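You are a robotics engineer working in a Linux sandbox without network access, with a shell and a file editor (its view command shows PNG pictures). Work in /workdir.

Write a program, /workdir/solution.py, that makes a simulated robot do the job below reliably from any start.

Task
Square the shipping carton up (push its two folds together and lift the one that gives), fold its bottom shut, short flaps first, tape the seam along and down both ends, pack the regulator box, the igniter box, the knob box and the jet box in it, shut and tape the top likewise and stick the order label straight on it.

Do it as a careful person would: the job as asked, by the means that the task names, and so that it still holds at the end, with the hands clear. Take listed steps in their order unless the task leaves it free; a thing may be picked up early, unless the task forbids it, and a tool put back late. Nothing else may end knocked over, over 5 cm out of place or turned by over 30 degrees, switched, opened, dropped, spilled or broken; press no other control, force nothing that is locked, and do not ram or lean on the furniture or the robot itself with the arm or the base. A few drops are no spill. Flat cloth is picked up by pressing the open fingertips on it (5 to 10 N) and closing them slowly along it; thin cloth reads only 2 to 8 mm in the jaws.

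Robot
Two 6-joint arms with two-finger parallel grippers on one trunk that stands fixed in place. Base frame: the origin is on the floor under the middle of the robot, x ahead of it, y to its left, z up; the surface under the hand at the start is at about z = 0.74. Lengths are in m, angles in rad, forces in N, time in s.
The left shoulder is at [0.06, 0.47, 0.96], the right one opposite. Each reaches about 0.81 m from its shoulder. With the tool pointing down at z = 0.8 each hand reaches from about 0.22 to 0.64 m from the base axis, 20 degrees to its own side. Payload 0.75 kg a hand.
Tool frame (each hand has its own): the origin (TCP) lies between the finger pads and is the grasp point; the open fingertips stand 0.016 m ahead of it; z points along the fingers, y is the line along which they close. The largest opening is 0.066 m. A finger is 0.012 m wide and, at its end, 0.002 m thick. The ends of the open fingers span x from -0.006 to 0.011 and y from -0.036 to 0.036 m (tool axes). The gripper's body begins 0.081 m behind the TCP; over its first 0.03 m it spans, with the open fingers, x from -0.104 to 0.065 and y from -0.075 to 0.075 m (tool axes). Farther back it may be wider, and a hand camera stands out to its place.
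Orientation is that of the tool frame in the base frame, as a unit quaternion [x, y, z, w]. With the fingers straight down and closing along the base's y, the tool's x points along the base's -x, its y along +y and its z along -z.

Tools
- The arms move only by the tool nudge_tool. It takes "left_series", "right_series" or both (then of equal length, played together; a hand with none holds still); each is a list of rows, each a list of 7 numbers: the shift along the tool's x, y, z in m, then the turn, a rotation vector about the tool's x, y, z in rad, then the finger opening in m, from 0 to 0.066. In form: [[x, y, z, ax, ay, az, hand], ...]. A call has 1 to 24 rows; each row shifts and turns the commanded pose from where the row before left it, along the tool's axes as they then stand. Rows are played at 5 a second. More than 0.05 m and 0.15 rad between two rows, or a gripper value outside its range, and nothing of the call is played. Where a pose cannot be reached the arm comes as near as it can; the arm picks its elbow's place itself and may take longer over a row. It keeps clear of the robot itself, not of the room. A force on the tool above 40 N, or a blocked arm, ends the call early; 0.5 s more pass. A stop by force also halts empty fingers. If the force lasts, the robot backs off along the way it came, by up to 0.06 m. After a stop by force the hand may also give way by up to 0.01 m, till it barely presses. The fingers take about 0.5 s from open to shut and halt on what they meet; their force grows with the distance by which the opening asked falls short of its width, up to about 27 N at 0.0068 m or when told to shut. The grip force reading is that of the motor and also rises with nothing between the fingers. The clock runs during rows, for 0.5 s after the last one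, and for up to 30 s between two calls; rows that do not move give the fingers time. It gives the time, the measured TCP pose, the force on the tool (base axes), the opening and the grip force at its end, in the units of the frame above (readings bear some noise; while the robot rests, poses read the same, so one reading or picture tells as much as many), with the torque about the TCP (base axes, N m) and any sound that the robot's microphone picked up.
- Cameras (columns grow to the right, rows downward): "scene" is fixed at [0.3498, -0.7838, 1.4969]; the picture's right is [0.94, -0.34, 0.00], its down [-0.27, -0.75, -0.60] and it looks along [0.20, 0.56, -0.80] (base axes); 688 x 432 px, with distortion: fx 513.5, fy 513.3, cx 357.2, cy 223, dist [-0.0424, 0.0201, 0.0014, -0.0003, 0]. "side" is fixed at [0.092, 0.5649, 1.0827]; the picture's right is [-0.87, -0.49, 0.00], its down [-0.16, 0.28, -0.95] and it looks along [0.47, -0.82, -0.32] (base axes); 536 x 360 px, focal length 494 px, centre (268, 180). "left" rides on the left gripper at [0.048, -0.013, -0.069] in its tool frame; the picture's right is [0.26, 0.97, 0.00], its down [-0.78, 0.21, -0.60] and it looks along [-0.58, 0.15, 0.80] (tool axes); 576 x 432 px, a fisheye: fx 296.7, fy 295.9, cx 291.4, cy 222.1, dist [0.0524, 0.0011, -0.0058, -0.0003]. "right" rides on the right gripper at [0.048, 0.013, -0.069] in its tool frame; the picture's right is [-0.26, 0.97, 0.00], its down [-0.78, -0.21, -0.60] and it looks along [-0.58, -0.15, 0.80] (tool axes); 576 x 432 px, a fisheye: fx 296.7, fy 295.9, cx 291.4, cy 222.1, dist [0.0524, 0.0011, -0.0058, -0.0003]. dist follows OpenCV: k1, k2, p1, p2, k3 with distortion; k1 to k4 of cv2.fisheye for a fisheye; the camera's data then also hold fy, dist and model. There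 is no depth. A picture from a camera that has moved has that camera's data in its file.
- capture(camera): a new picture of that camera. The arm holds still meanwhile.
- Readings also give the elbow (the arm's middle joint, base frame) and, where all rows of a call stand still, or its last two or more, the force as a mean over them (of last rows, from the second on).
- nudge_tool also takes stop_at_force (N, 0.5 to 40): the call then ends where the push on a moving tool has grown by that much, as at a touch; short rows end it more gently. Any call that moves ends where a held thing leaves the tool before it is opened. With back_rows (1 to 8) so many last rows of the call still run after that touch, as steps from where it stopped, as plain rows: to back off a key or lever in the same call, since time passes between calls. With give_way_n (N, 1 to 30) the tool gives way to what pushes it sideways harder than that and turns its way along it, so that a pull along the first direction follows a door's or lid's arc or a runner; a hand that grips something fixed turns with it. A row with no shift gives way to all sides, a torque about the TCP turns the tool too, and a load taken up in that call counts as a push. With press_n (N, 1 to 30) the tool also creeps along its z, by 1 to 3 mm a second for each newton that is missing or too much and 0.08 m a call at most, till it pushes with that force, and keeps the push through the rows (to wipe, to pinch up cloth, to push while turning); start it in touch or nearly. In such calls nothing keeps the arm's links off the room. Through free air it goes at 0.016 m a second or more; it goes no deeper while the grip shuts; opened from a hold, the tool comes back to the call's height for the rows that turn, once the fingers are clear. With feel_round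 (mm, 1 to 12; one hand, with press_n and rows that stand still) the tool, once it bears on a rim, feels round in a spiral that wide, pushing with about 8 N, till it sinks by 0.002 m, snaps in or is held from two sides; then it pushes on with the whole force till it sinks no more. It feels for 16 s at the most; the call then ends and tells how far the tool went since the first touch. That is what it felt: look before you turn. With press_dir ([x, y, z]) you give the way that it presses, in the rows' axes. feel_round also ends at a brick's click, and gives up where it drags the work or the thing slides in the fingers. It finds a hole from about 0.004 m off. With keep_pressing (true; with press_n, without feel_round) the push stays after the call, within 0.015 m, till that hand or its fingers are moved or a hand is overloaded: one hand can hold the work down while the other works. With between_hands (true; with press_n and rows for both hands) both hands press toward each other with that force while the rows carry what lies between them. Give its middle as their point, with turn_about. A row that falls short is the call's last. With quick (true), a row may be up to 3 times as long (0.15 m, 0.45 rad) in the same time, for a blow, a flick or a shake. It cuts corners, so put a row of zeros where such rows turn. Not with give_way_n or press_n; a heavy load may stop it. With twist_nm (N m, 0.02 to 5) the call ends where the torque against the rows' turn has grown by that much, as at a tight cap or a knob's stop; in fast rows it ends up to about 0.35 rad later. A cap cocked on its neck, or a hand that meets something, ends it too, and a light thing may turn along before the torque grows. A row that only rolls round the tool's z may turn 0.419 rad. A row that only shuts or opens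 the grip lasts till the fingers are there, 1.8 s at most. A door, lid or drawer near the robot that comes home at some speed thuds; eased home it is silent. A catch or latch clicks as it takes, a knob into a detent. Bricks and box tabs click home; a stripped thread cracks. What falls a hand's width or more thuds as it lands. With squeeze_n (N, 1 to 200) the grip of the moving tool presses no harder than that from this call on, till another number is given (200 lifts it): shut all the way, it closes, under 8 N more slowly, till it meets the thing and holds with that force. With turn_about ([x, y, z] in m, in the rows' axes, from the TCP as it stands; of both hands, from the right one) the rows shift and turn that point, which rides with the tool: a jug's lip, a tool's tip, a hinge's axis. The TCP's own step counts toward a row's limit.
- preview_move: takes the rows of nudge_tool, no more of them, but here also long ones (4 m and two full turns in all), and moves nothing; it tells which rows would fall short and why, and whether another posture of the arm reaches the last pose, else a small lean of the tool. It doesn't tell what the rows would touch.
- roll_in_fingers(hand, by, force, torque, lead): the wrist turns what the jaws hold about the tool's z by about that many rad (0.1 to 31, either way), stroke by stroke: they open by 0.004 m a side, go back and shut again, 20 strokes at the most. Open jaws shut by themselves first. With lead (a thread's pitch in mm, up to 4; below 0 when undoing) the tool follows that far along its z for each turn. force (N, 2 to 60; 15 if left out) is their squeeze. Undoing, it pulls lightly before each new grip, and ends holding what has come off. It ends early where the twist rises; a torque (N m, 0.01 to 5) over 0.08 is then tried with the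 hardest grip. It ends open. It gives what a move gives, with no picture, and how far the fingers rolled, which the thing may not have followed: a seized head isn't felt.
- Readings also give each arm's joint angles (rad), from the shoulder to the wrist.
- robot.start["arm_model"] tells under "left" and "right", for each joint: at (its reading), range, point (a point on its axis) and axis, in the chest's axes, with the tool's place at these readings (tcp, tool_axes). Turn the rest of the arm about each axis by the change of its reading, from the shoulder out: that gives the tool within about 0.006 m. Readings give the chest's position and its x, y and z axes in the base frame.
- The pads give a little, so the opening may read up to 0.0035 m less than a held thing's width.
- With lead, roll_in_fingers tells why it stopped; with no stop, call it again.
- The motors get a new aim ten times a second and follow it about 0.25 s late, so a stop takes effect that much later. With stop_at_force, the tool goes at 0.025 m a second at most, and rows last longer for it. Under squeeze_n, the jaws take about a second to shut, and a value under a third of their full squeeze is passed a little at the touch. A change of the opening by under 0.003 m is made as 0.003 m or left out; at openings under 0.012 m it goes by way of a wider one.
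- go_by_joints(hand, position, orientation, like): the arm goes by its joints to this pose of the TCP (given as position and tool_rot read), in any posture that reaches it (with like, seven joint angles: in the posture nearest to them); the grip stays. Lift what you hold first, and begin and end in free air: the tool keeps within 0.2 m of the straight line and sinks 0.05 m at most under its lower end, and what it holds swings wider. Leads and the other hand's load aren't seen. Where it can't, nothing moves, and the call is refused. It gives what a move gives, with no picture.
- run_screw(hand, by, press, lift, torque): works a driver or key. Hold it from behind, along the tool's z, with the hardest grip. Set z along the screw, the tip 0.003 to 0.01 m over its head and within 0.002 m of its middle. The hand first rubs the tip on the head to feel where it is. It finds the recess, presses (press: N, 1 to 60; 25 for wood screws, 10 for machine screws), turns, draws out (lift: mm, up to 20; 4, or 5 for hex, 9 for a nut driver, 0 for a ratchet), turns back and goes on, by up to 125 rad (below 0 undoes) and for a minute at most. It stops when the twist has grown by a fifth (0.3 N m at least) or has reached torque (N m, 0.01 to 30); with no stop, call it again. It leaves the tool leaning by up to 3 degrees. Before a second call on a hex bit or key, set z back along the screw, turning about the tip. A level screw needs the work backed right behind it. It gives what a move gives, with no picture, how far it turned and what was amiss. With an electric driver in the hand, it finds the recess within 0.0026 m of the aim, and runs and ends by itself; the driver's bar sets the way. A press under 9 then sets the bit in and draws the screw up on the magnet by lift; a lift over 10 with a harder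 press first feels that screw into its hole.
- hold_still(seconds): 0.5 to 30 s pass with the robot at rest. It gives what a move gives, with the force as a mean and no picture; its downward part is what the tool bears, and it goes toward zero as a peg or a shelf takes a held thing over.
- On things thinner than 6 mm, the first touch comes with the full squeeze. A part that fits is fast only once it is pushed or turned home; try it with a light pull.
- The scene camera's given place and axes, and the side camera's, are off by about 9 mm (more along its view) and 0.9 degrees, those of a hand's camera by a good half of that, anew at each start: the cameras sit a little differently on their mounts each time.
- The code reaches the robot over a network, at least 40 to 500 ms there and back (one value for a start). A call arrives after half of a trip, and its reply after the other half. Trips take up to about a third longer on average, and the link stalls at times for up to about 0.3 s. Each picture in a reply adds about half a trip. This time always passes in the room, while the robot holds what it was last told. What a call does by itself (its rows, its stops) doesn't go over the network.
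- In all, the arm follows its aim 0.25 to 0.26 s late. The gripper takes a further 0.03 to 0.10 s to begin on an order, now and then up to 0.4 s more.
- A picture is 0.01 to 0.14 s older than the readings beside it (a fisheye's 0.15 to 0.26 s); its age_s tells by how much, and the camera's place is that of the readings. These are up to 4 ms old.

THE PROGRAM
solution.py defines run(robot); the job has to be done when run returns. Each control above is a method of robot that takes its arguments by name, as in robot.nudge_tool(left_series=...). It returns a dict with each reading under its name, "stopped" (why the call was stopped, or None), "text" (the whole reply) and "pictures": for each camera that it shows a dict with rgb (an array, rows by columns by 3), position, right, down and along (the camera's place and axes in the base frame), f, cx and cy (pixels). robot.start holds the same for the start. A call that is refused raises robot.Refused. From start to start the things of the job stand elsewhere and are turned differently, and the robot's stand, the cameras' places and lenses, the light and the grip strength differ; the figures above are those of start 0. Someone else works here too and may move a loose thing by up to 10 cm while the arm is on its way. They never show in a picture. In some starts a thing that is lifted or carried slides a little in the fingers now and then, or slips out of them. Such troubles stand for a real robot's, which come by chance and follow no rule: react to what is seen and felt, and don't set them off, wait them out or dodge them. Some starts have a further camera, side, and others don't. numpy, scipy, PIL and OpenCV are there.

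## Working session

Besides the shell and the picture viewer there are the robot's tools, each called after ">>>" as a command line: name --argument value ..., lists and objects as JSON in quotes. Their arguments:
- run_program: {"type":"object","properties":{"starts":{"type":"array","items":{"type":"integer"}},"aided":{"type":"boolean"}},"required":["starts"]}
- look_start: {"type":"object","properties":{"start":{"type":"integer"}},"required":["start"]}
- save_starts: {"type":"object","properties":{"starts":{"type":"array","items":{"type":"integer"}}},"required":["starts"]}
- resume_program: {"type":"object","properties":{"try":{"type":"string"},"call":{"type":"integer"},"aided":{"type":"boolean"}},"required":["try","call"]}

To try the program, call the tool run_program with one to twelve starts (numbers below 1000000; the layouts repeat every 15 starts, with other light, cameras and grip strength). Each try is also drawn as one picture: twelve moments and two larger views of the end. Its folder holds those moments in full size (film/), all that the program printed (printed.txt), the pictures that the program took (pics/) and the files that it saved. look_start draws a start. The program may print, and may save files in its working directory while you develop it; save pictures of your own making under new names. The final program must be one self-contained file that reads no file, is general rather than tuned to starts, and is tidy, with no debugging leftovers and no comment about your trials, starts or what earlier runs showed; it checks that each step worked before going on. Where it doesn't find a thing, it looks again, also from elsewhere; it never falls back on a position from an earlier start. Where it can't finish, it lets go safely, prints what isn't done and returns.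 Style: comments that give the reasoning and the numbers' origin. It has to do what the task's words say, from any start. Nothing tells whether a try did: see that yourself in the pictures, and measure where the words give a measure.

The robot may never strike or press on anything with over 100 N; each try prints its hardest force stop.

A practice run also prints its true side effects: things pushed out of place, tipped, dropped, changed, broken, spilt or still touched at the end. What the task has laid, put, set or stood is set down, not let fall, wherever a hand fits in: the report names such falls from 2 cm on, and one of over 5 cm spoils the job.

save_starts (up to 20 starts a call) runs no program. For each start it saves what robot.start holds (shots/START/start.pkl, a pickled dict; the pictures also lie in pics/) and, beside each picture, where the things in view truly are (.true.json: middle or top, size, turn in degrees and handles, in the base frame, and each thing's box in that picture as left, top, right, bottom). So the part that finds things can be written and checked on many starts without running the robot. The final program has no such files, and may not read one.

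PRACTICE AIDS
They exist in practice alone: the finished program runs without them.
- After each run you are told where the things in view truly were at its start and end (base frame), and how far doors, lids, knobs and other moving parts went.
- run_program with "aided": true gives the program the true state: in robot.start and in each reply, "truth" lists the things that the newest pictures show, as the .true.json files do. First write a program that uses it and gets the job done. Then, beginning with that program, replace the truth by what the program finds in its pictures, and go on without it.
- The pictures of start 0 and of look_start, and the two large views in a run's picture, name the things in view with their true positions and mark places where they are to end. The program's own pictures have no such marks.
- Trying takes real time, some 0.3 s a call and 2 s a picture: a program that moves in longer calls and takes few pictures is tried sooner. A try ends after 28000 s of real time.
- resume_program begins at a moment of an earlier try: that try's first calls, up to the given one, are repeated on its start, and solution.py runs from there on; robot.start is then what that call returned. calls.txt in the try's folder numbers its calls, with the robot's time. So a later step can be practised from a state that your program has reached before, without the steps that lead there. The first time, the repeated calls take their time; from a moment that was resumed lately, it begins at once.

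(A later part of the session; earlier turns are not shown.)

```bash
cd /workdir; cat src/f_erect.py
```

```text
# ------------------------------------------------------ erecting the carton
# The joints give by about 1 mm for each newton, so a hand presses by aiming beyond what it touches.

PIVOT = np.array([0.405, -0.12, 0])   # where the carton is turned: clear of the feeder and the robot
COURSE = 142                          # the seam's heading at which both arms reach all round


def stop_pose(place, lean, tilt, gap):
    """The left hand as a stop behind the left fold. Its lower fingertip stands on the table,
    the upper one keeps the fold from riding up. 'lean' brings the wrist toward the robot."""
    u = heading(place[2])
    R = frame((left_of(u) * sin(lean) - Z * cos(lean)) * cos(tilt) + u * sin(tilt), -u)
    return tipped(level(place, TABLE - 0.003) - u * (HALF_LONG + 0.004) - left_of(u) * 0.02, R, gap + 0.002, -u)


def lifter_pose(place, angle, squeeze):
    """The right fingertips against the right fold, which swings up about the end of the lower wall.
    Past the top they move down that wall, or they would slide over the fold."""
    u, drop = heading(place[2]), np.interp(angle, (70, 108), (0, 0.045))
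    fold = level(place, TABLE - 0.004) + u * HALF_LONG + (u * cos(angle) + Z * sin(angle)) * 2 * HALF_SHORT
    return tipped(fold - u * squeeze - left_of(u) * 0.02 - Z * drop, frame(-Z * cos(5) - u * sin(5), -u))


def opened(place):
    """The tube after squaring at a place. The stop has shoved its lower wall out by 3 cm."""
    return lying_tube(place + heading(place[2]) * 0.03, 90)


def raising_spot(rig):
    """Where the tube is stood up. Its far corner sweeps 0.14 m to the left of that and has to miss the feeder."""
    return np.array([PIVOT[0], min(PIVOT[1], rig.things["label"].solid()[..., 1].min() - 0.18), 0])


def raising_ways(rig, tube):
    """Ways to take the lying tube by its upper near flap and swing it onto its far end, as options for choose()."""
    u, angle = tube.axes[:, 0], tube.pose[3]
    v, w, origin = left_of(u), u * cos(angle) + Z * sin(angle), tube.centre + Z * 0.002
    # The tube is 0.168 high and, with its flaps, 0.272 long; the jaws take the flap 18 mm deep.
    middle, grip, spot = origin + w * 0.084, origin + w * 0.168 - v * 0.118, raising_spot(rig)
    corners = np.array([origin + v * 0.136, origin - v * 0.136, origin + v * 0.136 + w * 0.168]) - middle
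    for pitch, yaw in product((22, 32), (25, 35, 15, 45, 55)):
        R, poses = frame(v * cos(yaw) - u * sin(yaw), Z, u), []
        for tip in range(0, 91, 10):
            M = turn(-u, tip)   # Half way round, its lowest edge is 3 cm off the table.
            centre = level(middle + (spot - middle) * tip / 90, TABLE - (corners @ M[2]).min() + 0.03 * sin(2 * tip))
            poses.append((centre + M @ (grip - middle) + Z * 0.002 * cos(2 * tip), turn(-u, max(pitch, tip)) @ R))
        poses = [offset(poses[0], Z * 0.08, 0.05), offset(poses[0], back=0.05)] + poses
        # With its wrist much nearer to the shoulder, the arm would meet itself.
        if np.linalg.norm(offset(poses[1], back=HAND)[0] - SHOULDER["right"]) > 0.15:
            yield pitch / 50 + abs(yaw - 25) / 100, poses, poses


def squaring_lean(rig, place):
    """The left hand's lean for squaring the carton at a place, or None if the hands cannot work there."""
    others = np.concatenate([rig.fixed[1:], rig.things["label"].solid(), rig.things["tape gun"].solid()])
    rim = np.pad(flat_carton(place).rim()[..., ::4, :].reshape(-1, 3), ((0, 0), (0, 1)))
    lift = [lifter_pose(place, 2, -0.015)] + [lifter_pose(place, a, 0) for a in (30, 60, 90, 108)]

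    def raisable(miss):   # How far the tube is shoved along while it opens is known to 16 mm only.
        tube = opened(place + heading(place[2]) * miss)
        return any(rig.right.postures(through(way, 0.03, 0.15)) for _, way, _ in raising_ways(rig, tube))

    for lean in (0, -12, 12):
        stop = [stop_pose(place, lean, 30, OPEN), stop_pose(place, lean, 52, 0)]
        balls = np.vstack([hand_balls(stop[0], OPEN), hand_balls(stop[1], 0), hand_balls(lift[0], 0), rim])
        if (place[0] > rig.front + 0.06 and clearance(balls, others) > 0.008
                and rig.left.reaches(through([offset(stop[0], Z * 0.06)] + stop, 0.05, 0.15))
                and rig.right.postures(lift) and all(map(raisable, (0, 0.016, -0.016)))):
            return lean
    return None


def squaring_place(rig):
    """Where the carton lies, if it can be squared there; else the nearest place that leaves room for a miss."""
    now = rig.things["carton"].pose
    if squaring_lean(rig, now) is not None:
        return now
    courses = now[2], -72, -78, -84, -90
    places = np.array(list(product(np.arange(0.37, 0.5, 0.015), np.arange(-0.25, 0, 0.015), courses)))
    error = np.diag([0.012, 0.012, 3])   # by which a slide may miss its goal
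    misses = np.vstack([np.zeros(3), error, -error])
    for place in sorted(places, key=lambda p: np.linalg.norm((p - now) * [1, 1, 0.003])):
        if all(squaring_lean(rig, place + miss) is not None for miss in misses):
            return place
    raise Trouble("there is no room to square the carton")


def sliding_ways(place, goal, spot):
    """Ways to press the open fingertips on a spot of the flat carton and take it to a goal."""
    M = turn(Z, goal[2] - place[2])
    point, target = (level(pose, TABLE) + turn(Z, pose[2]) @ spot for pose in (place, goal))
    target += (target - point) * 0.005 / max(np.linalg.norm(target - point), 0.005)   # Friction holds the hand back.
    for lean, course in product((0, 15, 30, 45), range(0, 360, 30)):
        start = tipped(point, frame(heading(course) * sin(lean) - Z * cos(lean), heading(course + 90)))
        end = tipped(target, M @ start[1])
        poses = [offset(start, Z * 0.05), start, end, offset(end, Z * 0.05)]
        yield lean / 30, poses, poses


def slide(rig, carton, goal):
    """Slide the flat carton toward a goal. Turning it takes both hands, so where the left one
    cannot yet reach, the right one only brings it nearer."""
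    place, (left, right) = carton.pose, rig.arms
    # The left hand presses on the near left flap and the right one on the right wall, 2 to 4 mm "into" the table.
    ways = {arm: [way for way in sliding_ways(place, goal, spot) if arm.reaches(through(way[1], 0.05))]
            for arm, spot in ((left, (-0.075, -0.085, -0.004)), (right, (0.2, 0, 0.002)))}
    if not all(ways.values()):
        nearer = level(goal) + (heading(goal[2]) - heading(place[2])) * HALF_SHORT + Y * 0.025
        goal = np.append(nearer[:2], place[2])
        ways = {right: sliding_ways(place, goal, (HALF_SHORT, 0, -0.002))}
    ways = {arm: rig.approach(arm, options, OPEN) for arm, options in ways.items()}
    for leg, step in ((1, 0.004), (2, 0.005), (3, 0.008)):
        rig.go({arm: way[leg] for arm, way in ways.items()}, step, touching=ways)
    carton.pose = goal.copy()


def square_up(rig):
    """Push the folds together and lift the right one, which gives, well past the square: card springs back."""
    left, right = rig.arms
    carton = rig.things["carton"]
    for _ in range(4):
        sight(rig, right, carton)
        lean = squaring_lean(rig, carton.pose)
        log("squaring at", carton.pose, lean)  #D
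        if lean is not None:
            break
        slide(rig, carton, squaring_place(rig))
    else:
        raise Trouble("the carton cannot be slid within reach")
    place, u = carton.pose, carton.axes[:, 0]
    starts = {left: offset(stop_pose(place, lean, 30, OPEN), -u * 0.016), right: lifter_pose(place, 2, -0.015)}
    for arm, gap in ((left, OPEN), (right, 0)):
        rig.approach(arm, [(0, [offset(starts[arm], Z * 0.06), starts[arm]], None)], gap)
    rig.go({arm: offset(pose, Z * 0.014) for arm, pose in starts.items()}, exact=True)
    rig.go(starts, 0.004, touching=rig.arms)
    rig.go({left: stop_pose(place, lean, 30, OPEN), right: lifter_pose(place, 2, 0)}, 0.004, touching=rig.arms)
    rig.go({right: lifter_pose(place, 2, 0.026)}, 0.004, touching=[right])
    # The arc starts from where the fold has really come to. The fingers lift it by friction,
    # with 22 N at first; once it has begun to give, a light push does.
    slack = u * ((right.pose[0] - lifter_pose(place, 2, 0)[0]) @ u)
    log("slack", slack @ u)  #D

    def swing(angles, squeeze):
        rig.follow({right: [offset(lifter_pose(place, a, squeeze(a)), slack) for a in angles]}, [right])
        rig.state(angles[-1])  #D

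    for push in (0.035, 0.05, 0.06):   # harder each time that it does not give
        swing(range(3, 25), lambda a: np.interp(a, (3, 5, 12, 24), (0.026, push, push, 0.012)))
        # If the carton has risen whole, still folded, it holds the hand 7 mm farther off the arc.
        log("lag", round((right.pose[0] - right.aim[0]) @ u * 1000, 1))  #D
        if (right.pose[0] - right.aim[0]) @ u < 0.016:
            break
        swing(range(24, 1, -2), lambda a: 0.016)
    else:
        raise Trouble("the fold does not give")
    for gap, tilt in zip(np.linspace(0.055, 0, 6), np.linspace(33, 52, 6)):   # The stop makes way for the rising wall.
        left.grip = gap
        rig.go({left: stop_pose(place, lean, tilt, gap)}, 0.003, touching=[left])
    swing(range(26, 109, 2), lambda a: 0.008)
    rig.call("hold_still", seconds=12)   # The folds set the more, the longer they are held.
    # The fingertips leave steeply, or they would drag the carton along.
    rig.shift({right: u * 0.07 + Z * 0.06}, step=0.004, touching=[right])
    rig.state("back")  #D
    rig.shift({right: u * 0.05 + Z * 0.05, left: Z * 0.1 - u * 0.08})
    rig.things["carton"] = opened(place)


def squared(rig):
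    """Whether the tube stays open far enough for a hand to take its upper flap."""
    place = rig.things["carton"].pose
    carton, _ = examine(rig, *[lying_tube(place, angle) for angle in (90, 74, 58, 42, 3)])
    if carton.pose[3] < 20:
        rig.things["carton"] = flat_carton(carton.pose[:3])
    return carton.pose[3] >= 20


def stand_up(rig):
    """Stand the tube on its far end. Its bottom flaps, which lay toward the robot, then point up."""
    arm, carton = rig.right, rig.things["carton"]
    poses = rig.approach(arm, raising_ways(rig, carton), 0.05)
    rig.go({arm: poses[1]}, exact=True)
    rig.go({arm: poses[2]}, 0.01, exact=True)
    rig.jaws({arm: 0.015})
    arm.grip, arm.held = 0, carton
    rig.follow({arm: through(poses[2:], 0.012, 0.05)}, [arm])
    rig.state()  #D
    rig.release(arm, 0.03)
    rig.go({arm: offset(arm.aim, back=0.07)})
    rig.things["carton"] = Carton(False, raising_spot(rig), carton.pose[2] + 180)


def stands(rig):
    """Whether the tube is seen standing, squared or askew, rather than lying."""
    carton = rig.things["carton"]
    if isinstance(carton, Carton):
        guesses = [carton, carton.altered(3, 75), carton.altered(3, 60), lying_tube(carton.pose[:3] - [0, 0, 180], 90)]
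    else:
        guesses = [carton, Carton(False, raising_spot(rig), carton.pose[2] + 180)]
    return isinstance(examine(rig, *guesses)[0], Carton)


def taping_spot(_rig):
    """The right shoulder bears the tape gun only up to 0.62 m out. From here both ends of the seam need 0.58."""
    return np.array([0.39, -0.085, 0])


def packing_spot(rig):
    """As far to the left as the feeder allows, for the sake of the left arm's reach."""
    for y in np.arange(-0.035, -0.1, -0.004):
        rim = Carton(False, (0.39, y), COURSE).rim().reshape(-1, 3)
        if clearance(np.pad(rim, ((0, 0), (0, 1))), rig.things["label"].solid()) > 0.012:
            break
    return np.array([0.39, y, 0])


def carry(rig, spot):
    """Take the carton by its near long flap and bring it to a spot. If it has to be turned, it is lifted for that."""
    arm, carton, goal, options = rig.right, rig.things["carton"], spot(rig), []
    stages = [(goal, COURSE, 0.002), (goal, COURSE, -0.002)]
    if abs(wrap(COURSE - carton.pose[2])) > 20:
        stages[:1] = (carton.pose, carton.pose[2], 0.015), (PIVOT, COURSE, 0.015), (goal, COURSE, 0.015)
    rise = Z * cos(carton.pose[6]) + carton.v * sin(carton.pose[6])
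    for lean, side in product((0, 15, 30, 45), (1, -1)):
        grip = (carton.at(0, -0.087, -0.002) + rise * 0.061,
                frame(carton.t * sin(lean) - rise * cos(lean), carton.v * side - rise * (rise @ carton.v) * side))
        poses = [offset(grip, Z * 0.02, 0.06), grip]
        for centre, course, up in stages:
            M = turn(Z, course - carton.pose[2])
            poses.append((level(centre, up) + M @ (grip[0] - level(carton.pose)), M @ grip[1]))
        options.append((lean / 100, poses, poses))
    poses = rig.approach(arm, options, 0.05)
    rig.go({arm: poses[1]}, 0.01, exact=True)
    rig.grasp(arm, carton, 0.001, 0.006)   # The pads give, so 3.5 mm of card read as less.
    rig.follow({arm: through(poses[1:-1], 0.01, 0.06)})
    rig.go({arm: poses[-1]}, 0.005, touching=[arm])
    rig.release(arm, 0.04)
    rig.go({arm: offset(arm.aim, Z * 0.02, 0.06)})
    carton.pose[:3] = *goal[:2], COURSE


def stands_at(rig, spot):
    """Whether the carton stands at a spot, to within what the arms' reach has to spare."""
    carton = rig.things["carton"]
    carton, _ = examine(rig, carton, carton.altered(3, carton.pose[3] - 10))
    return np.linalg.norm(level(carton.pose) - spot(rig)) < 0.018 and abs(wrap(carton.pose[2] - COURSE)) < 6


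def realign(rig):
    """Where a mishap has shoved the carton off the taping spot, slide it back between the fingertips
    of both hands, set on its end walls. Unlike carry(), this needs no open flap. Returns the carton."""
    carton = rig.things["carton"]
    miss = np.append((taping_spot(rig) - carton.centre)[:2], wrap(COURSE - carton.pose[2]))

    def moved(share):
        return carton.altered(slice(3), carton.pose[:3] + miss * share)

    def pose(arm, key):
        """Keys: the share of the way, how far the fingertips stand off the wall, and their height over the top."""
        now = moved(key[0])
        out = now.t * arm.sign
        point = now.at((HALF_LONG + CARD + key[1]) * arm.sign, 0, key[2])
        return arm.eased(tipped(point, frame(-out * sin(12) - Z * cos(12), now.v, -out)))

    # The fingers are 12 mm wide, so they press with about 10 N.
    keys = (0, 0.02, -0.025), (0, -0.004, -0.025), (1, -0.004, -0.025), (1, 0.02, -0.025), (1, 0.02, 0.05)
    if (np.linalg.norm(miss[:2]) < 0.03 and abs(miss[2]) < 10
            or not all(arm.postures(through([pose(arm, key) for key in keys], 0.03, 0.15)) for arm in rig.arms)):
        return carton
    log("REALIGN", miss)  #D
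    hover(rig, rig.arms, pose, keys, OPEN)
    for key in keys[1:]:
        rig.go({arm: pose(arm, key) for arm in rig.arms}, 0.005, rig.arms)
    return examine(rig, moved(1))[0]


def turn_over(rig):
    """Clamp two opposite upright edges in the open jaws and roll the carton over about that diagonal."""
    carton = realign(rig)
    corner, inward = carton.t * 0.124 + carton.v * 0.089, -unit(carton.t + carton.v)   # half the outer measures
    # It is gripped 0.095 over the table; for the roll it is raised until its corners, 0.18 out, pass freely.
    start, middle, end = level(carton.pose, 0.835), np.array([0.41, -0.06, 0.965]), level(PIVOT, 0.832)
    swing = 138 - carton.pose[2]   # At this heading both wrists can roll a half turn.
    # Middle of the grip, swing, roll, the hands' pitch and how far they stand off; they press 11 mm beyond the edges.
    keys = [(start + Z * 0.1, 0, 0, 25, 0.06), (start, 0, 0, 25, 0.03), (start, 0, 0, 25, -0.011),
            (start + Z * 0.02, 0, 0, 25, -0.011), (middle, swing, 0, 0, -0.011), (middle, swing, 90, 0, -0.011),
            (middle, swing, 180, 0, -0.011), (end + Z * 0.04, swing, 180, -25, -0.011), (end, swing, 180, -25, -0.011),
            (end, swing, 180, -25, 0.03), (end + Z * 0.09, swing, 180, -25, 0.07)]
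    counts = 5, 8, 5, 10, 15, 15, 12, 8, 4, 4

    def pose(arm, centre, swing, roll, pitch, off):
        M, n = turn(Z, swing) @ turn(unit(corner), -roll), inward * arm.sign
        R = M @ frame(n * cos(pitch) - Z * sin(pitch), left_of(n), -Z)
        # A square edge sinks half the opening deep between the fingers.
        return tipped(centre + M @ (corner * arm.sign + n * (OPEN / 2 - off)), R)

    legs = {arm: [[pose(arm, *[x + (y - x) * s for x, y in zip(a, b)]) for s in np.linspace(0, 1, count + 1)]
                  for a, b, count in zip(keys, keys[1:], counts)] for arm in rig.arms}
    for arm in rig.arms:
        rig.approach(arm, [(0, sum(legs[arm], []), None)], OPEN)
    rig.go({arm: legs[arm][0][-1] for arm in rig.arms}, exact=True)
    for i in range(1, len(counts)):
        rig.follow({arm: legs[arm][i][1:] for arm in rig.arms}, rig.arms if i < 9 else ())
        rig.state(i)  #D
    rig.things["carton"] = Carton(True, end, bearing(turn(unit(corner), 180) @ carton.t) + swing)


def is_upright(rig):
    """Whether the carton fits better with its open end up than with its taped end up."""
    carton = rig.things["carton"]
    other = Carton(not carton.upright, carton.pose, carton.pose[2], 90, [90 * carton.upright] * 4)
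    return examine(rig, carton, other)[0].upright
```

```bash
cd /workdir; cat src/b_vision.py; cat src/c_models.py
```

```text
# ------------------------------------------------------------------ vision
# Only the hand cameras are used: they can be put wherever the view is good.
# Each thing is a model of known size whose outline is fitted to colour edges.

def soft(x):
    return 1 / (1 + np.exp(-np.clip(x, -30, 30)))


def tones(rgb):
    """Log ratios R/G and G/B, which shade leaves alone, and the log brightness."""
    c = np.log(rgb + 4)
    return np.stack([c[..., 0] - c[..., 1], c[..., 1] - c[..., 2], c.max(-1)], -1)


def sample(image, pixels):
    """Interpolated values at any array of pixel places; zero outside the picture."""
    flat = pixels.reshape(-1, 2).astype(np.float32)
    sheet = np.resize(flat, (len(flat) // 1000 + 1, 1000, 2))
    values = cv2.remap(image, sheet, None, cv2.INTER_LINEAR).reshape(-1, *image.shape[2:])
    return values[:len(flat)].reshape(*pixels.shape[:-1], *image.shape[2:])


def grid(xs, ys, z):
    return np.stack(np.broadcast_arrays(np.asarray(xs)[:, None], np.asarray(ys)[None, :], z), -1)


# Colours as log ratios (R/G, G/B) less those of the table top, which takes out the
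# light and the camera's cast, each with the distance it may stray off that hue.
COLOURS = {"card": (0.18, 0.16, 0.07), "tape": (0.37, 0.70, 0.13), "paper": (-0.05, -0.18, 0.07),
           "blue": (-0.22, -0.50, 0.12), "red": (0.65, 0.07, 0.13), "green": (-0.36, 0.09, 0.12),
           "yellow": (0.12, 0.58, 0.10)}


class Shot:
    """A picture from a hand's fisheye camera, with the joint angles it was taken at."""

    def __init__(self, arm, picture):
        self.arm, self.q = arm, arm.q.copy()
        self.focal = np.array([picture["f"], picture["fy"]])
        self.centre = np.array([picture["cx"], picture["cy"]])
        self.dist = picture["dist"]
        U, _, V = np.linalg.svd(np.column_stack([picture[k] for k in ("right", "down", "along")]))
        p, R = forward(arm.side, self.q)
        self.mount = R.T @ (picture["position"] - p), R.T @ U @ V
        self.slack = np.zeros(3)
        self.rgb = cv2.GaussianBlur(picture["rgb"].astype(np.float32), (0, 0), 0.8)
        tone = tones(cv2.GaussianBlur(self.rgb, (0, 0), 0.8))
        self.tone = tone - self.table_tone(tone).astype(np.float32)
        self.brighten(0)

    def brighten(self, by):
        """Raise the log brightness, and tell what is lit: the robot has less than 0.4 of the table's brightness."""
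        self.tone[..., 2] += by
        self.lit, self.maps = soft((self.tone[..., 2] + 0.9) / 0.08), {}

    def table_tone(self, tone):
        """Tone of the table top, the brightest yellowish surface in the working area."""
        seen = sample(tone, self.pixels(grid(np.arange(0.31, 0.62, 0.005), np.arange(-0.6, 0.25, 0.005), TABLE)))
        seen = seen[seen[..., 2] > 3.5]   # Darker than 30 of 255, a pixel's hue is mere grain.
        known = self.arm.table_tone
        if known is not None:
            seen = seen[np.linalg.norm(seen[:, :2] - known[:2], axis=1) < 0.1]
            if len(seen) < 300:
                return np.append(known[:2], np.percentile(tone[..., 2], 95))
        if not len(seen):
            raise Trouble("the table is not in view")
        green = seen[:, 2] - np.maximum(seen[:, 0], 0)
        found = np.median(seen[green >= np.percentile(green, 85 if known is None else 50)], axis=0)
        if known is None:
            self.arm.table_tone = found
        return found

    def camera(self):
        """True place and axes of the camera, by the arm's calibration."""
        p, R = forward(self.arm.side, self.q + self.arm.offset)
        error = self.arm.mount_error
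        return p + R @ (self.mount[0] + error[3:]), rot(self.slack) @ R @ rot(error[:3]) @ self.mount[1]

    def bent(self, angle):
        """The fisheye law of cv2.fisheye; beyond 85 degrees its polynomial no longer holds."""
        k, a = self.dist, np.minimum(angle**2, 2.2)
        return angle * (1 + a * (k[0] + a * (k[1] + a * (k[2] + a * k[3]))))

    def pixels(self, points):
        p, R = self.camera()
        v = (points - p) @ R
        r = np.hypot(v[..., 0], v[..., 1]) + 1e-12
        return v[..., :2] * (self.bent(np.arctan2(r, v[..., 2])) / r)[..., None] * self.focal + self.centre

    def rays(self, pixels):
        m = (pixels - self.centre) / self.focal
        r = np.linalg.norm(m, axis=-1, keepdims=True) + 1e-12
        angles = np.linspace(0, 1.6, 200)
        a = np.interp(r, self.bent(angles), angles)
        return np.concatenate([m / r * np.sin(a), np.cos(a)], -1) @ self.camera()[1].T

    def colour(self, name):
        """For each pixel, how surely (0 to 1) it has this colour."""
        if name not in self.maps:
            a, b, bright = np.moveaxis(self.tone, -1, 0)
            if name == "table":
                like = soft((0.07 - np.hypot(a, b)) / 0.012) * soft((bright + 0.7) / 0.08)
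            else:
                ca, cb, stray = COLOURS[name]
                size = np.hypot(ca, cb)
                along, off = (a * ca + b * cb) / size**2, np.abs(a * cb - b * ca) / size
                floor = {"paper": -0.45, "tape": -1.8}.get(name, -1.3)   # the least log brightness that it has in shade
                like = (soft((along - 0.5) / 0.1) * soft((stray * (1 + 0.5 * np.maximum(along, 0)) - off) / 0.015)
                        * soft((bright - floor) / 0.08))
            self.maps[name] = like.astype(np.float32)
        return self.maps[name]

    def share(self, name, points):
        """Of those points that the robot does not hide: the share with this colour, and their count."""
        pixels = self.pixels(points)
        seen = sample(self.lit, pixels) > 0.5
        return (sample(self.colour(name), pixels)[seen] > 0.5).mean() if seen.any() else 0.0, seen.sum()

    def silhouette(self, rim):
        """The mask of all faces, given by the pixels along their edges."""
        mask = np.zeros(self.lit.shape, np.uint8)
        for face in np.round(np.clip(rim, -2000, 2000) * 8).astype(np.int32):
            cv2.fillPoly(mask, [face.reshape(-1, 2)], 255, shift=3)
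        return cv2.morphologyEx(mask, cv2.MORPH_CLOSE, np.ones((9, 9)))   # The slots between flaps do not show.

    def outline(self, thing, pose=None):
        """Which of a thing's edge points lie on its outline here, their pixels and outward normals."""
        rim = self.pixels(thing.rim(pose))
        mask = self.silhouette(rim)
        along = np.gradient(rim, axis=2)
        normal = (along / (np.linalg.norm(along, axis=-1, keepdims=True) + 1e-9))[..., ::-1] * [1, -1]
        ahead, behind = sample(mask, rim + 2 * normal) > 127, sample(mask, rim - 2 * normal) > 127
        good = (ahead != behind) & (rim > 4).all(-1) & (rim < np.array(mask.shape[::-1]) - 5).all(-1)
        good[:, :, [0, -1]] = False
        index, rim = np.flatnonzero(good), rim.reshape(-1, 2)
        index = index[np.unique(np.round(rim[index] / 4), axis=0, return_index=True)[1]]
        return index, rim[index], np.where(ahead[..., None], -normal, normal).reshape(-1, 2)[index]

    def straddle(self, thing, width, pose=None):
        """Points (2, n, 3) that lie 'width' inside and outside a thing's outline; 60 pairs at the most."""
        index, pixels, normals = self.outline(thing, pose)
        thin = slice(None, None, len(index) // 60 + 1)
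        points = thing.rim(pose).reshape(-1, 3)[index[thin]]
        out = self.rays(pixels[thin] + normals[thin]) - self.rays(pixels[thin])
        out *= width / np.linalg.norm(out, axis=1, keepdims=True)
        return np.array([points - out, points + out])

    def contrast(self, thing, pairs):
        """For sets of such points: the share of pairs with the thing's colour inside and another outside."""
        if pairs.shape[2] < 8:
            return np.zeros(len(pairs))
        pixels, own = self.pixels(pairs), self.colour(thing.colour)
        other = (1 - own) * (1 if thing.colour == "paper" else self.lit)
        return (sample(own, pixels[:, 0]) * sample(other, pixels[:, 1])).sum(1) / max(pairs.shape[2], 30)

    def edges(self, thing, pixels, normals, reach):
        """Along each normal: the offset in pixels at which the thing's colour ends, and how clearly."""
        steps, rows = np.arange(-reach - 5, reach + 6), np.arange(len(pixels))
        line = pixels[:, None] + normals[:, None] * steps[:, None]
        own, rgb = sample(self.colour(thing.colour), line), sample(self.rgb, line)

        def mean(values, first, last):
            return np.mean([values[:, 5 + d:6 + d + 2 * reach] for d in range(first, last + 1)], axis=0)

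        jump = mean(rgb, -3, -2) - mean(rgb, 2, 3)
        size = np.linalg.norm(jump, axis=-1)
        score = mean(own, -4, -2) * (1 - mean(own, 2, 5)) * size / (size + 10) * (1 - 0.3 * (steps[5:-5] / reach)**2)
        if thing.colour != "paper":  # An edge against black is a finger, except on the black label feeder.
            score *= mean(sample(self.lit, line), 3, 5)
        best = score.argmax(1)
        profile = np.einsum("nkc,nc->nk", rgb[rows[:, None], best[:, None] + np.arange(1, 10)], jump[rows, best])
        slope = np.maximum(-np.diff(profile), 0)**3 + 1e-9
        return steps[5 + best] + slope @ (np.arange(8) - 3.5) / slope.sum(1), score[rows, best]


class Thing:
    """A model made of flat faces. Its pose is x, y, a heading in degrees and any further shape values."""

    def __init__(self, name, colour, shape, pose, z=TABLE, detail=12, swing=40, bulk=np.zeros((0, 4, 3)), heart=None):
        self.name, self.colour, self.shape, self.z, self.detail = name, colour, shape, z, detail
        self.pose, self.swing = np.array(pose, float), swing   # swing: how far a search tries other headings
        self.bulk, self.heart = bulk, heart   # parts of other colours; where its own is densest, if not in the middle

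    @property
    def centre(self):
        return level(self.pose, self.z)

    @property
    def axes(self):
        return turn(Z, self.pose[2])

    def altered(self, index, values):
        """A copy with some values of the pose changed."""
        other = copy.copy(self)
        other.pose = self.pose.copy()
        other.pose[index] = values
        return other

    def faces(self, pose=None):
        pose = self.pose if pose is None else pose
        return self.shape(*pose[3:]) @ turn(Z, pose[2]).T + level(pose, self.z)

    def solid(self):
        return np.concatenate([self.faces(), self.bulk @ self.axes.T + self.centre])

    def rim(self, pose=None):
        faces, s = self.faces(pose), np.linspace(0, 1, self.detail)[:, None]
        return faces[:, :, None] * (1 - s) + np.roll(faces, -1, 1)[:, :, None] * s


def seek(shots, thing, spot, heart, step):
    """Try poses that put a thing's heart within five steps of a spot, and keep the one with the best contrast."""
    radius = np.linalg.norm((thing.shape(*thing.pose[3:]) - heart)[..., :2], axis=-1).max()
    shifts = grid(np.arange(-5, 6) * step, np.arange(-5, 6) * step, 0).reshape(-1, 1, 1, 3)
    best = 0, thing.pose
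    turns = int(np.radians(thing.swing) * radius / step) + 1   # so many that its far end moves by a step each time
    for course in thing.pose[2] + np.linspace(-1, 1, 2 * turns + 1) * thing.swing:
        pose = np.array([*(spot - turn(Z, course) @ heart)[:2], course, *thing.pose[3:]])
        score = sum(shot.contrast(thing, shot.straddle(thing, 0.8 * step, pose) + shifts) for shot in shots)
        if score.max() > best[0]:
            best = score.max(), pose + np.pad(shifts[score.argmax(), 0, 0, :2], (0, len(pose) - 2))
    thing.pose = best[1]


def align(shot, things):
    """Turn a camera whose arm is not yet calibrated (it may be 7 degrees off) onto the known things."""
    place, axes = shot.camera()
    tilts = np.radians(np.arange(-7, 7.1))
    turns = np.array(list(product(tilts, tilts, tilts[1::2]))) @ axes.T
    matrices = Rotation.from_rotvec(turns).as_matrix()[:, None]
    score = 0
    for thing in things:
        pairs = shot.straddle(thing, 0.016 * np.linalg.norm(thing.centre - place))   # about one step of 1 degree wide
        score = score + shot.contrast(thing, place + (pairs - place) @ matrices)
    if np.max(score) > 0.3:
        shot.slack[:] = turns[score.argmax()]
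    return np.max(score) > 0.3


def adjust(pairs, unknowns, reaches=(8, 4, 3)):
    """Move the unknowns until each thing's outline lies on the edges in its shots.

    pairs: (shot, thing). unknowns: (array to change in place, its likely value, its spread).
    reaches: how many pixels far the edges are sought in each round of least squares.
    Returns for each pair the count of points that fit and the count that the robot does not hide."""
    slots = [(array, i, np.broadcast_to(likely, array.shape)[i], np.broadcast_to(spread, array.shape)[i])
             for array, likely, spread in unknowns for i in range(len(array))]
    for reach in reaches:
        rows, misfit, tally = [np.eye(len(slots))], [[(a[i] - likely) / spread for a, i, likely, spread in slots]], []
        for shot, thing in pairs:
            index, pixels, normals = shot.outline(thing)
            if len(index) < 8:
                tally.append((0, 0))
                continue
            offset, clear = shot.edges(thing, pixels, normals, reach)
            fits = (clear > 0.2) & (np.abs(offset) < 2)
            tally.append((fits.sum(), (fits | (sample(shot.lit, pixels - 3 * normals) > 0.5)).sum()))
            # Errors of neighbouring points go together, so each counts as good to 3 pixels only.
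            weight = np.sqrt(clear * (clear > 0.2) / (1 + (3 * offset / reach)**2)) / 3
            slopes = np.zeros((len(index), len(slots)))
            for j, (array, i, _, spread) in enumerate(slots):
                if any(array is a for a in (thing.pose, shot.slack, shot.arm.offset, shot.arm.mount_error)):
                    array[i] += 1e-3 * spread
                    slopes[:, j] = ((shot.pixels(thing.rim().reshape(-1, 3)[index]) - pixels) * normals).sum(1) / 1e-3
                    array[i] -= 1e-3 * spread
            rows.append(slopes * weight[:, None])
            misfit.append(-offset * weight)
        change = np.linalg.lstsq(np.vstack(rows), -np.concatenate(misfit), rcond=None)[0]
        for (array, i, _, spread), d in zip(slots, change):
            array[i] += d * spread
    return np.array(tally)


def loose(thing):
    """A thing's pose as an unknown for adjust(), hardly tied to its present value."""
    return thing.pose, thing.pose.copy(), [0.03, 0.03, 15, 4, 6, 6, 6, 6][:len(thing.pose)]


def refine(shots, thing, reaches=(8, 4, 3)):
    """Fit a thing's pose. Returns the share of its visible outline that fits, and how many points do."""
    fits, shown = adjust([(shot, thing) for shot in shots], [loose(thing)], reaches).sum(0)
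    return fits / max(shown, 1), fits


def find(shots, thing, zone):
    """Look for a thing anywhere in a zone (x from, to, y from, to): where its colour is densest,
    the outline is tried. Returns what refine() gives for the best place."""
    faces = thing.shape(*thing.pose[3:])
    low, high = faces.min((0, 1)), faces.max((0, 1))
    size, start = (high - low)[:2].min(), thing.pose.copy()
    heart = (low + high) / 2 if thing.heart is None else thing.heart
    points = grid(np.arange(*zone[:2], 0.005), np.arange(*zone[2:], 0.005), thing.z + heart[2])
    votes = sum(sample(shot.colour(thing.colour), shot.pixels(points)) for shot in shots)
    votes = cv2.GaussianBlur(votes, (0, 0), 0.35 * size / 0.005, borderType=cv2.BORDER_CONSTANT)
    best = (0, 0), start
    for _ in range(3):
        peak = points.reshape(-1, 3)[votes.argmax()]
        if votes.max() < 0.08 or best[0][0] > 0.7:
            break
        votes[np.linalg.norm(points - peak, axis=-1) < 0.6 * size] = 0
        thing.pose, step = start.copy(), np.clip(size / 16, 0.004, 0.012)
        seek(shots, thing, peak, heart, step)
        fit = refine(shots, thing, (12, 8, 4, 3) if step > 0.006 else (6, 4, 3))
        best = max(best, (fit, thing.pose.copy()), key=lambda b: b[0][0] * b[0][1])
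    thing.pose = best[1]
    return best[0]


def calibrate(shots, things, slack):
    """Fit the arms' joint offsets, their cameras' mounts and the things' poses to all shots at once.

    The spreads are the robot's stated errors. Each shot may turn by 'slack' (rad) on its own account."""
    arms = list(dict.fromkeys(shot.arm for shot in shots))
    unknowns = ([(arm.offset, 0, np.radians([0.7, 0.5, 0.5, 2.5, 2.5, 2.5])) for arm in arms]
                + [(arm.mount_error, 0, [0.008] * 3 + [0.0035] * 3) for arm in arms]
                + [(shot.slack, 0, slack) for shot in shots if slack] + [loose(thing) for thing in things])
    tally = adjust(list(product(shots, things)), unknowns, (10, 6) if slack > 0.005 else (5, 3))
    return tally.reshape(len(shots), -1, 2)


# ------------------------------------------------------- the things' shapes
# Half sizes of the carton: 0.24 x 0.17 inside, of 3.5 mm card. The long flaps hinge
# one thickness further out than the short ones, so that they close over them.

HALF_LONG, HALF_SHORT, CARD, FLAP = 0.12, 0.085, 0.0035, 0.085
HINGE_LONG, HINGE_SHORT = 0.0505, 0.047   # from the middle of the walls


def sleeve(angle, lower, upper):
    """Faces of the carton's tube, whose short walls stand at 'angle' to the long ones.

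    x runs along the long walls and z along the tube; the origin is its middle. 'lower' and 'upper'
    give how far the flaps at each end are folded inward, for the walls at -y, +x, +y and -x."""
    w = heading(angle) * HALF_SHORT
    corners = [X * HALF_LONG * i + w * j for i, j in ((-1, -1), (1, -1), (1, 1), (-1, 1))]
    faces = []
    for k in range(4):
        a, b = corners[k], corners[(k + 1) % 4]
        along, hinge = unit(b - a), (HINGE_LONG, HINGE_SHORT)[k % 2]
        out = -left_of(along)
        for skin in (0, CARD):
            faces.append([p + out * skin + Z * hinge * s for p, s in ((a, -1), (b, -1), (b, 1), (a, 1))])
            for s, fold in ((-1, lower[k]), (1, upper[k])):
                root = out * skin * cos(fold) + Z * s * (hinge + skin * sin(fold))
                tip = root + (Z * s * cos(fold) - out * sin(fold)) * FLAP
                c, d = a + along * 0.002, b - along * 0.002
                faces.append([c + root, d + root, d + tip, c + tip])
    return np.array(faces)


def lying(angle):
    """The tube on a long wall; the origin lies under the middle of that wall."""
    faces = sleeve(angle, [0] * 4, [0] * 4) + heading(angle) * HALF_SHORT + Y * CARD
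    return faces[..., [0, 2, 1]]


def lying_tube(place, angle):
    return Thing("carton", "card", lying, [*place[:3], angle], detail=20)


def flat_carton(pose=(0, 0, -90)):
    """The carton as it comes: the folded tube gapes by 2 degrees. Its heading points to the right."""
    faces = lying(2)
    return Thing("carton", "card", lambda: faces, pose, detail=24)


class Carton(Thing):
    """The squared carton: upright on its shut bottom, or bottom up on the edges of its top flaps.
    After place and heading, its pose holds the walls' angle and the folds of the four upper flaps.

    t runs along the seam toward the robot's left, v across it, away from the robot."""

    def __init__(self, upright, place, course, angle=90, flaps=(0, 0, 0, 0)):
        self.upright = upright
        super().__init__("carton", "card", self.sides, [*place[:2], course, angle, *flaps],
                         TABLE + HINGE_LONG + (0.002 if upright else FLAP), detail=20)

    def sides(self, angle, *upper):
        return sleeve(angle, [90 * self.upright] * 4, upper)

    def solid(self):
        """Splayed flaps are measured to 12 degrees only, and a touch from above tips the empty carton over."""
        folds = self.pose[[4, 6]]
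        wider = self.altered([4, 6], np.where(folds < -8, np.minimum(folds - 6, -32), folds))
        return np.concatenate([self.faces(), wider.faces()])

    @property
    def t(self):
        return heading(self.pose[2])

    @property
    def v(self):
        return -left_of(self.t)

    def at(self, along=0.0, across=0.0, up=0.0):
        """A point measured from the middle of the shut upper face."""
        return (self.centre + self.t * along - heading(self.pose[2] + self.pose[3]) * across
                + Z * (HINGE_LONG + 0.0025 + up))


# The goods: the colour of each box, and its length, width and height as it stands with its label up.
BOXES = {"regulator box": ("blue", (0.090, 0.055, 0.038)), "igniter box": ("red", (0.085, 0.045, 0.030)),
         "knob box": ("green", (0.052, 0.052, 0.038)), "jet box": ("yellow", (0.050, 0.040, 0.026))}


class Box(Thing):
    """One of the boxes to pack. Its heading is that of its longer side; 'up' tells which of its measures is upright."""

    def __init__(self, name, up=2):
        colour, measures = BOXES[name]
        self.size = (*np.delete(measures, up), measures[up])
        self.symmetry = 90 if self.size[0] == self.size[1] else 180
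        super().__init__(name, colour, self.sides, [0, 0, 0], swing=self.symmetry / 2)

    def sides(self):
        return cuboid(np.multiply(self.size, (-0.5, -0.5, 0)), np.multiply(self.size, (0.5, 0.5, 1)))


LABEL_HALF, LABEL_Z = np.array([0.057, 0.038]), TABLE + 0.075   # a 4.5 x 3 inch label, at the feeder's height


def label_shape():
    return np.array([[[i * LABEL_HALF[0], j * LABEL_HALF[1], 0] for i, j in ((-1, -1), (1, -1), (1, 1), (-1, 1))]])


# The label lies on a black feeder and sticks out of its front by 24 mm.
FEEDER = cuboid((-0.033, -0.06, TABLE - LABEL_Z), (0.085, 0.06, 0))

HUB = np.array([0.035, 0.011, 0])         # the middle of the tape gun's roll, which is 54 mm in radius
ROLLER = np.array([0.1415, -0.0505, 0])   # its pressing roller, 12 mm in radius


# How the gun can lie. For each roll about its length: how steeply it rises to the head, and how high its middle is.
GUN_RESTS = {0: (0, 0.029), 180: (3.7, 0.027), -90: (22, 0.05), 90: (7, 0.045)}


class Gun(Thing):
    """The tape gun; x runs from the handle to the head and z along the roll's hub. Only its red parts are fitted:
    the handle and the hub's upper face, of which the steel frame leaves only a crescent if the gun lies hub down."""

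    def __init__(self, roll=0, swing=90):
        (rise, height), hub = GUN_RESTS[roll], HUB + Z * 0.025 * cos(roll)
        self.roll, self.lie = roll, turn(Y, -rise) @ turn(X, roll)
        red = list(cuboid((-0.152, -0.026, -0.015), (-0.048 if roll == 180 else -0.028, -0.006, 0.014)))
        for first in {0: range(0, 360, 45), 180: (22, 67, 112)}.get(roll, ()):
            red.append([hub + Y * 0.015] + [hub + heading(first + 22.5 * k) * 0.038 for k in range(3)])
        red = np.array(red) @ self.lie.T
        bulk = np.concatenate([cuboid((-0.019, -0.043, -0.029), (0.089, 0.065, 0.029)),
                               cuboid((0.08, -0.063, -0.029), (0.154, -0.01, 0.029))]) @ self.lie.T
        super().__init__("tape gun", "red", lambda: red, [0, 0, 15], TABLE + height, swing=swing, bulk=bulk,
                         heart=red[:6].mean((0, 1)) if roll else hub)

    def handle(self, x):
        """Where the fingers take the handle from above, with their tips clear of the table."""
        return level(self.centre + self.axes @ self.lie @ [x, -0.016, 0], TABLE + 0.022)


def board(x, y, course):
    """The instruction board, an A3 sheet that leans back by 30 degrees, from the middle of its foot."""
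    foot, half = np.array([x, y, TABLE]), heading(course + 90) * 0.21
    up = (heading(course) * sin(30) + Z * cos(30)) * 0.297
    return np.array([foot - half, foot + half, foot + half + up, foot - half + up])


# What the arms keep clear of before anything is seen: the table top, and all that lies beyond the space
# that the flat carton needs. Once survey() sees the instruction board, that is the limit instead.
ROOM = np.array([[[0.2, -1, TABLE], [1, -1, TABLE], [1, 1, TABLE], [0.2, 1, TABLE]], board(0.64, -0.25, 0)])
```

```bash
cd /workdir; cat src/y_run.py; cat dev/raw.py; cat dev/vt.py; cat dev/ar.py; cat /tmp/t2.py; cat dev/strip dev/cfg
```

```text
# ------------------------------------------------------------------ the job

def given(*functions, **arguments):
    """A step and its check, with the same arguments filled in."""
    return [partial(function, **arguments) for function in functions]


# Each step with the check that looks whether it has worked. A check also brings the things' poses up to date.
JOB = [("find the things", survey, lambda rig: rig.edge is not None),
       ("make room", make_room, has_room),
       ("square the carton", square_up, squared),
       ("stand it bottom up", stand_up, stands),
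       ("place it for taping", *given(carry, stands_at, spot=taping_spot)),
       ("fold the short bottom flaps", shut_short_flaps, short_flaps_in),
       ("shut and tape the bottom", seal, sealed),
       ("turn the carton over", turn_over, is_upright),
       ("place it for packing", *given(carry, stands_at, spot=packing_spot)),
       ("open its top wide", splay_long_flaps, long_flaps_out),
       *[(f"pack the {name}", *given(pack, packed, name=name)) for name in PACKING],
       ("place it for taping again", *given(carry, stands_at, spot=taping_spot)),
       ("fold the short top flaps", shut_short_flaps, short_flaps_in),
       ("shut and tape the top", seal, sealed),
       ("stick the label on", stick_label, labelled),
       ("put the tape gun back", return_gun, gun_at_home)]
ATTEMPTS = 8   # One thing may well slip or be moved several times over.


def accomplish(rig, name, step, check):
    """Do a step until its check holds. Things may be moved or slip meanwhile, so a mishap only leads to a new look."""
    for _ in range(ATTEMPTS):
        try:
            step(rig)
        except Trouble as trouble:
            print(f"Mishap in '{name}': {trouble}")
            log("MISHAP", trouble)  #D
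            rig.back_off(*rig.arms)
        if check(rig):
            return
        log("AGAIN", name); print("again:", name)  #D
    raise Trouble(f"it did not work in {ATTEMPTS} attempts")


def run(robot):
    """Do the job. Where a step cannot be done: say what is left, set down what is held and draw back."""
    rig = Rig(robot)
    first = rig.resume()  #D
    for i, entry in enumerate(JOB):
        if not first <= i <= LAST: continue  #D
        log("STEP", i, entry[0])  #D
        try:
            accomplish(rig, *entry)
        except (Trouble, robot.Refused) as trouble:
            print(f"Gave up: {trouble}. Not done:", "; ".join(name for name, _, _ in JOB[i:]))
            log("TROUBLE", trouble)  #D
            with suppress(Trouble, robot.Refused):
                rig.back_off(*rig.arms)
            return
        rig.save(i)  #D
    rig.rest(*rig.arms)
RESUME, LAST = None, 99  #D
"""shots of a run without debug files, with the calibration of a debug run on the same start"""
exec(open('/workdir/dev/vt.py').read())
from PIL import Image
def raw(run,name,cal):
    side=name.split('_')[1]
    for f in sorted(glob.glob(f'/workdir/runs/{cal}/shot_*.pkl'))[::-1]:
        D=pickle.load(open(f,'rb'))
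        if D['side']==side: break
    a=Arm(side); a.offset,a.mount_error,a.table_tone,a.q=D['offset'],D['mount'],D['tone'],D['q']
    m=Shot(a,D['pic']).mount
    pic=json.load(open(f'/workdir/runs/{run}/pics/{name}.json')); pic['rgb']=np.array(Image.open(f'/workdir/runs/{run}/pics/{name}.png').convert('RGB'))
    U,_,V=np.linalg.svd(np.column_stack([pic[k] for k in ('right','down','along')])); R=U@V@m[1].T
    a.q=[q for q in inverse(side,(pic['position']-R@m[0],R)) if q[4]>0][0]
    return Shot(a,pic)
"""offline helpers"""
import sys,json,os,glob
for f in sorted(glob.glob('/workdir/src/[a-y]_*.py')): exec(compile(open(f).read(),f,'exec'))
def log(*a):
    if VERB: print(*a)
VERB=False
def shot(arm,q,pic): arm.q=np.array(q); return Shot(arm,pic)
def draw(s,things,sc=0.48):
    im=np.clip(s.rgb[...,::-1],0,255).astype(np.uint8).copy()
    for t in things:
        i,px,nr=s.outline(t)
        if len(i)<8: continue
        off,cl=s.edges(t,px,nr,3)
        for a,g in zip(px,(cl>0.2)&(np.abs(off)<2)): cv2.circle(im,tuple(a.round().astype(int)),1,(0,255,0) if g else (255,0,255),-1)
    return cv2.resize(im,None,fx=sc,fy=sc,interpolation=cv2.INTER_AREA)
def sheet(ims,cols):
    ims=list(ims)
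    while len(ims)%cols: ims.append(ims[0]*0)
    cv2.imwrite('/tmp/m.png',np.vstack([np.hstack(ims[i:i+cols]) for i in range(0,len(ims),cols)]))
def true_pose(T,t):
    k={'label':'order label','tape gun':'red tape gun'}.get(t.name,t.name); v=T[k]; yaw=v['yaw']+(90 if 'box' in k or 'label' in k else 0)
    return np.array([*v['centre'][:2],yaw])
def err(T,t):
    e=t.pose[:3]-true_pose(T,t); e[2]=wrap(e[2],90 if t.name=='knob box' else 180); return (e*[1000,1000,1]).round(1)
class Replay:
    """gives a run's stored shots in turn"""
    def __init__(s,run):
        s.files=sorted(glob.glob(f'/workdir/runs/{run}/shot_*.pkl')); s.things={}; s.left,s.right=s.arms=Arm('left'),Arm('right'); s.T={}; s.shots=[]
    def rest(s,*a): pass
    def view(s,arm,*a):
        d=pickle.load(open(s.files.pop(0),'rb')); s.T.update(d['truth']); s.shots.append(shot(arm,d['q'],d['pic'])); return s.shots[-1]
def load(run,n):
    d=sorted(glob.glob('/workdir/runs/'+run+'*'))[0]; fs=sorted(glob.glob(d+'/shot_*.pkl'))
    D=pickle.load(open(fs[n] if n<0 else d+'/shot_%03d.pkl'%n,'rb')); a=Arm(D['side']); a.offset,a.mount_error,a.table_tone,a.q=D['offset'],D['mount'],D['tone'],D['q']
    return Shot(a,D['pic']),rebuild(D['things']),D['truth']
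"""arrangement from a saved survey"""
exec(open('/workdir/dev/vt.py').read())
def rig_of(run,n=0):
    t,r,a=pickle.load(open(f'/workdir/runs/{run}/state_{n}.pkl','rb'))
    rig=Rig.__new__(Rig); rig.__dict__.update(r); rig.left,rig.right=rig.arms=Arm('left'),Arm('right')
    for x,d in zip(rig.arms,a): x.__dict__.update(d)
    rig.things=rebuild(t); rig.packed={}; return rig
exec(open('/workdir/dev/ar.py').read())
rig=rig_of('115_start1000',2); arm=rig.right
def ways(rig, tube, pitches, yaws, swings=(0,)):
    u, angle = tube.axes[:, 0], tube.pose[3]
    v, w, origin = left_of(u), u * cos(angle) + Z * sin(angle), tube.centre + Z * 0.002
    middle, grip, spot = origin + w * 0.084, origin + w * 0.168 - v * 0.118, raising_spot(rig)
    corners = np.array([origin + v * 0.136, origin - v * 0.136, origin + v * 0.136 + w * 0.168]) - middle
    for pitch, yaw, swing in product(pitches, yaws, swings):
        R, poses = frame(v * cos(yaw) - u * sin(yaw), Z, u), []
        for tip in range(0, 91, 10):
            S=turn(Z,swing*tip/90); M = S@turn(-u, tip)
            centre = level(middle + (spot - middle) * tip / 90, TABLE - (corners @ M[2]).min() + 0.03 * sin(2 * tip))
            poses.append((centre + M @ (grip - middle) + Z * 0.002 * cos(2 * tip), S@turn(-u, max(pitch, tip)) @ R))
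        yield (pitch,yaw,swing),[offset(poses[0], Z * 0.08, 0.05), offset(poses[0], back=0.05)] + poses
def why(poses):
    if np.linalg.norm(offset(poses[1], back=HAND)[0] - SHOULDER["right"]) <= 0.15: return 'self'
    P=through(poses,0.03,0.15)
    if max(np.linalg.norm(p - R[:, 2] * HAND - SHOULDER['right']) for p, R in P)>REACH: return 'far'
    b=[i for i,(p,R) in enumerate(P) if p[0] < 0.36 and body_clearance(hand_balls((p, R), OPEN)) < 0.014]
    if b: return f'body{b[0]}'
    if arm.postures(P): return 'OK'
    r=[]
    for q in inverse('right',P[0]):
        for i,p in enumerate(P):
            q2=advance('right',q,p)
            if q2 is None: r.append(f'j{i}/{len(P)}:{q.round(1)}'); break
            q=q2
        else: r.append('range')
    return ' '.join(r)
if __name__=='__main__':
  for k,p in ways(rig,lying_tube((0.43,-0.17,-96),93),(14,22,32,42),(5,15,25,35,45,55,65)): print(k,why(p))
#!/usr/bin/env python3
"""build the final solution.py: the sources without their debug lines"""
import glob,re,ast,collections,sys
lines=[l for f in sorted(glob.glob('/workdir/src/[a-y]_*.py')) for l in open(f).read().split('\n')[:-1]+['',''] if not l.rstrip().endswith('#D')]
s=re.sub(r'\n{4,}','\n\n\n','\n'.join(lines)).rstrip()+'\n'
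out=sys.argv[1] if len(sys.argv)>1 else '/workdir/solution.py'
open(out,'w').write(s)
tree=ast.parse(s); words=collections.Counter(re.findall(r'[A-Za-z_]\w*',re.sub(r'#.*|"""(?:.|\n)*?"""','',s)))
for n in ast.walk(tree):
    if isinstance(n,(ast.FunctionDef,ast.ClassDef)) and words[n.name]<2 and n.name not in('run',): print('unused',n.name)
    if isinstance(n,ast.Attribute) and isinstance(n.ctx,ast.Store) and words[n.attr]<2: print('unused attr',n.attr)
    if isinstance(n,ast.FunctionDef):
        st={x.id for x in ast.walk(n) if isinstance(x,ast.Name) and isinstance(x.ctx,ast.Store)}|{a.arg for a in n.args.args}
        ld={x.id for x in ast.walk(n) if isinstance(x,ast.Name) and isinstance(x.ctx,ast.Load)}
        for k in st-ld-{'_','self'}: print('unused local',n.name,k)
for n in tree.body:
    for x in ast.walk(n) if isinstance(n,ast.Assign) else ():
        if isinstance(x,ast.Name) and isinstance(x.ctx,ast.Store) and words[x.id]<2: print('unused const',x.id)
    if isinstance(n,(ast.Import,ast.ImportFrom)):
        for a in n.names:
            if words[a.asname or a.name]<2: print('unused import',a.name)
L=s.split('\n'); print(len(L),'lines;',sum(len(l)>120 for l in L),'over 120;',sum(len(l)>130 for l in L),'over 130; debug words:',re.findall(r'\blog\((?!rgb)|RESUME|truth|pickle|\.state\(|#D',s))
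#!/bin/bash
# cfg RESUME LAST [extra files]
cd /workdir; echo "RESUME, LAST = $1, $2  #D" > /tmp/cfg.py; shift; shift; dev/build /tmp/cfg.py "$@"
```

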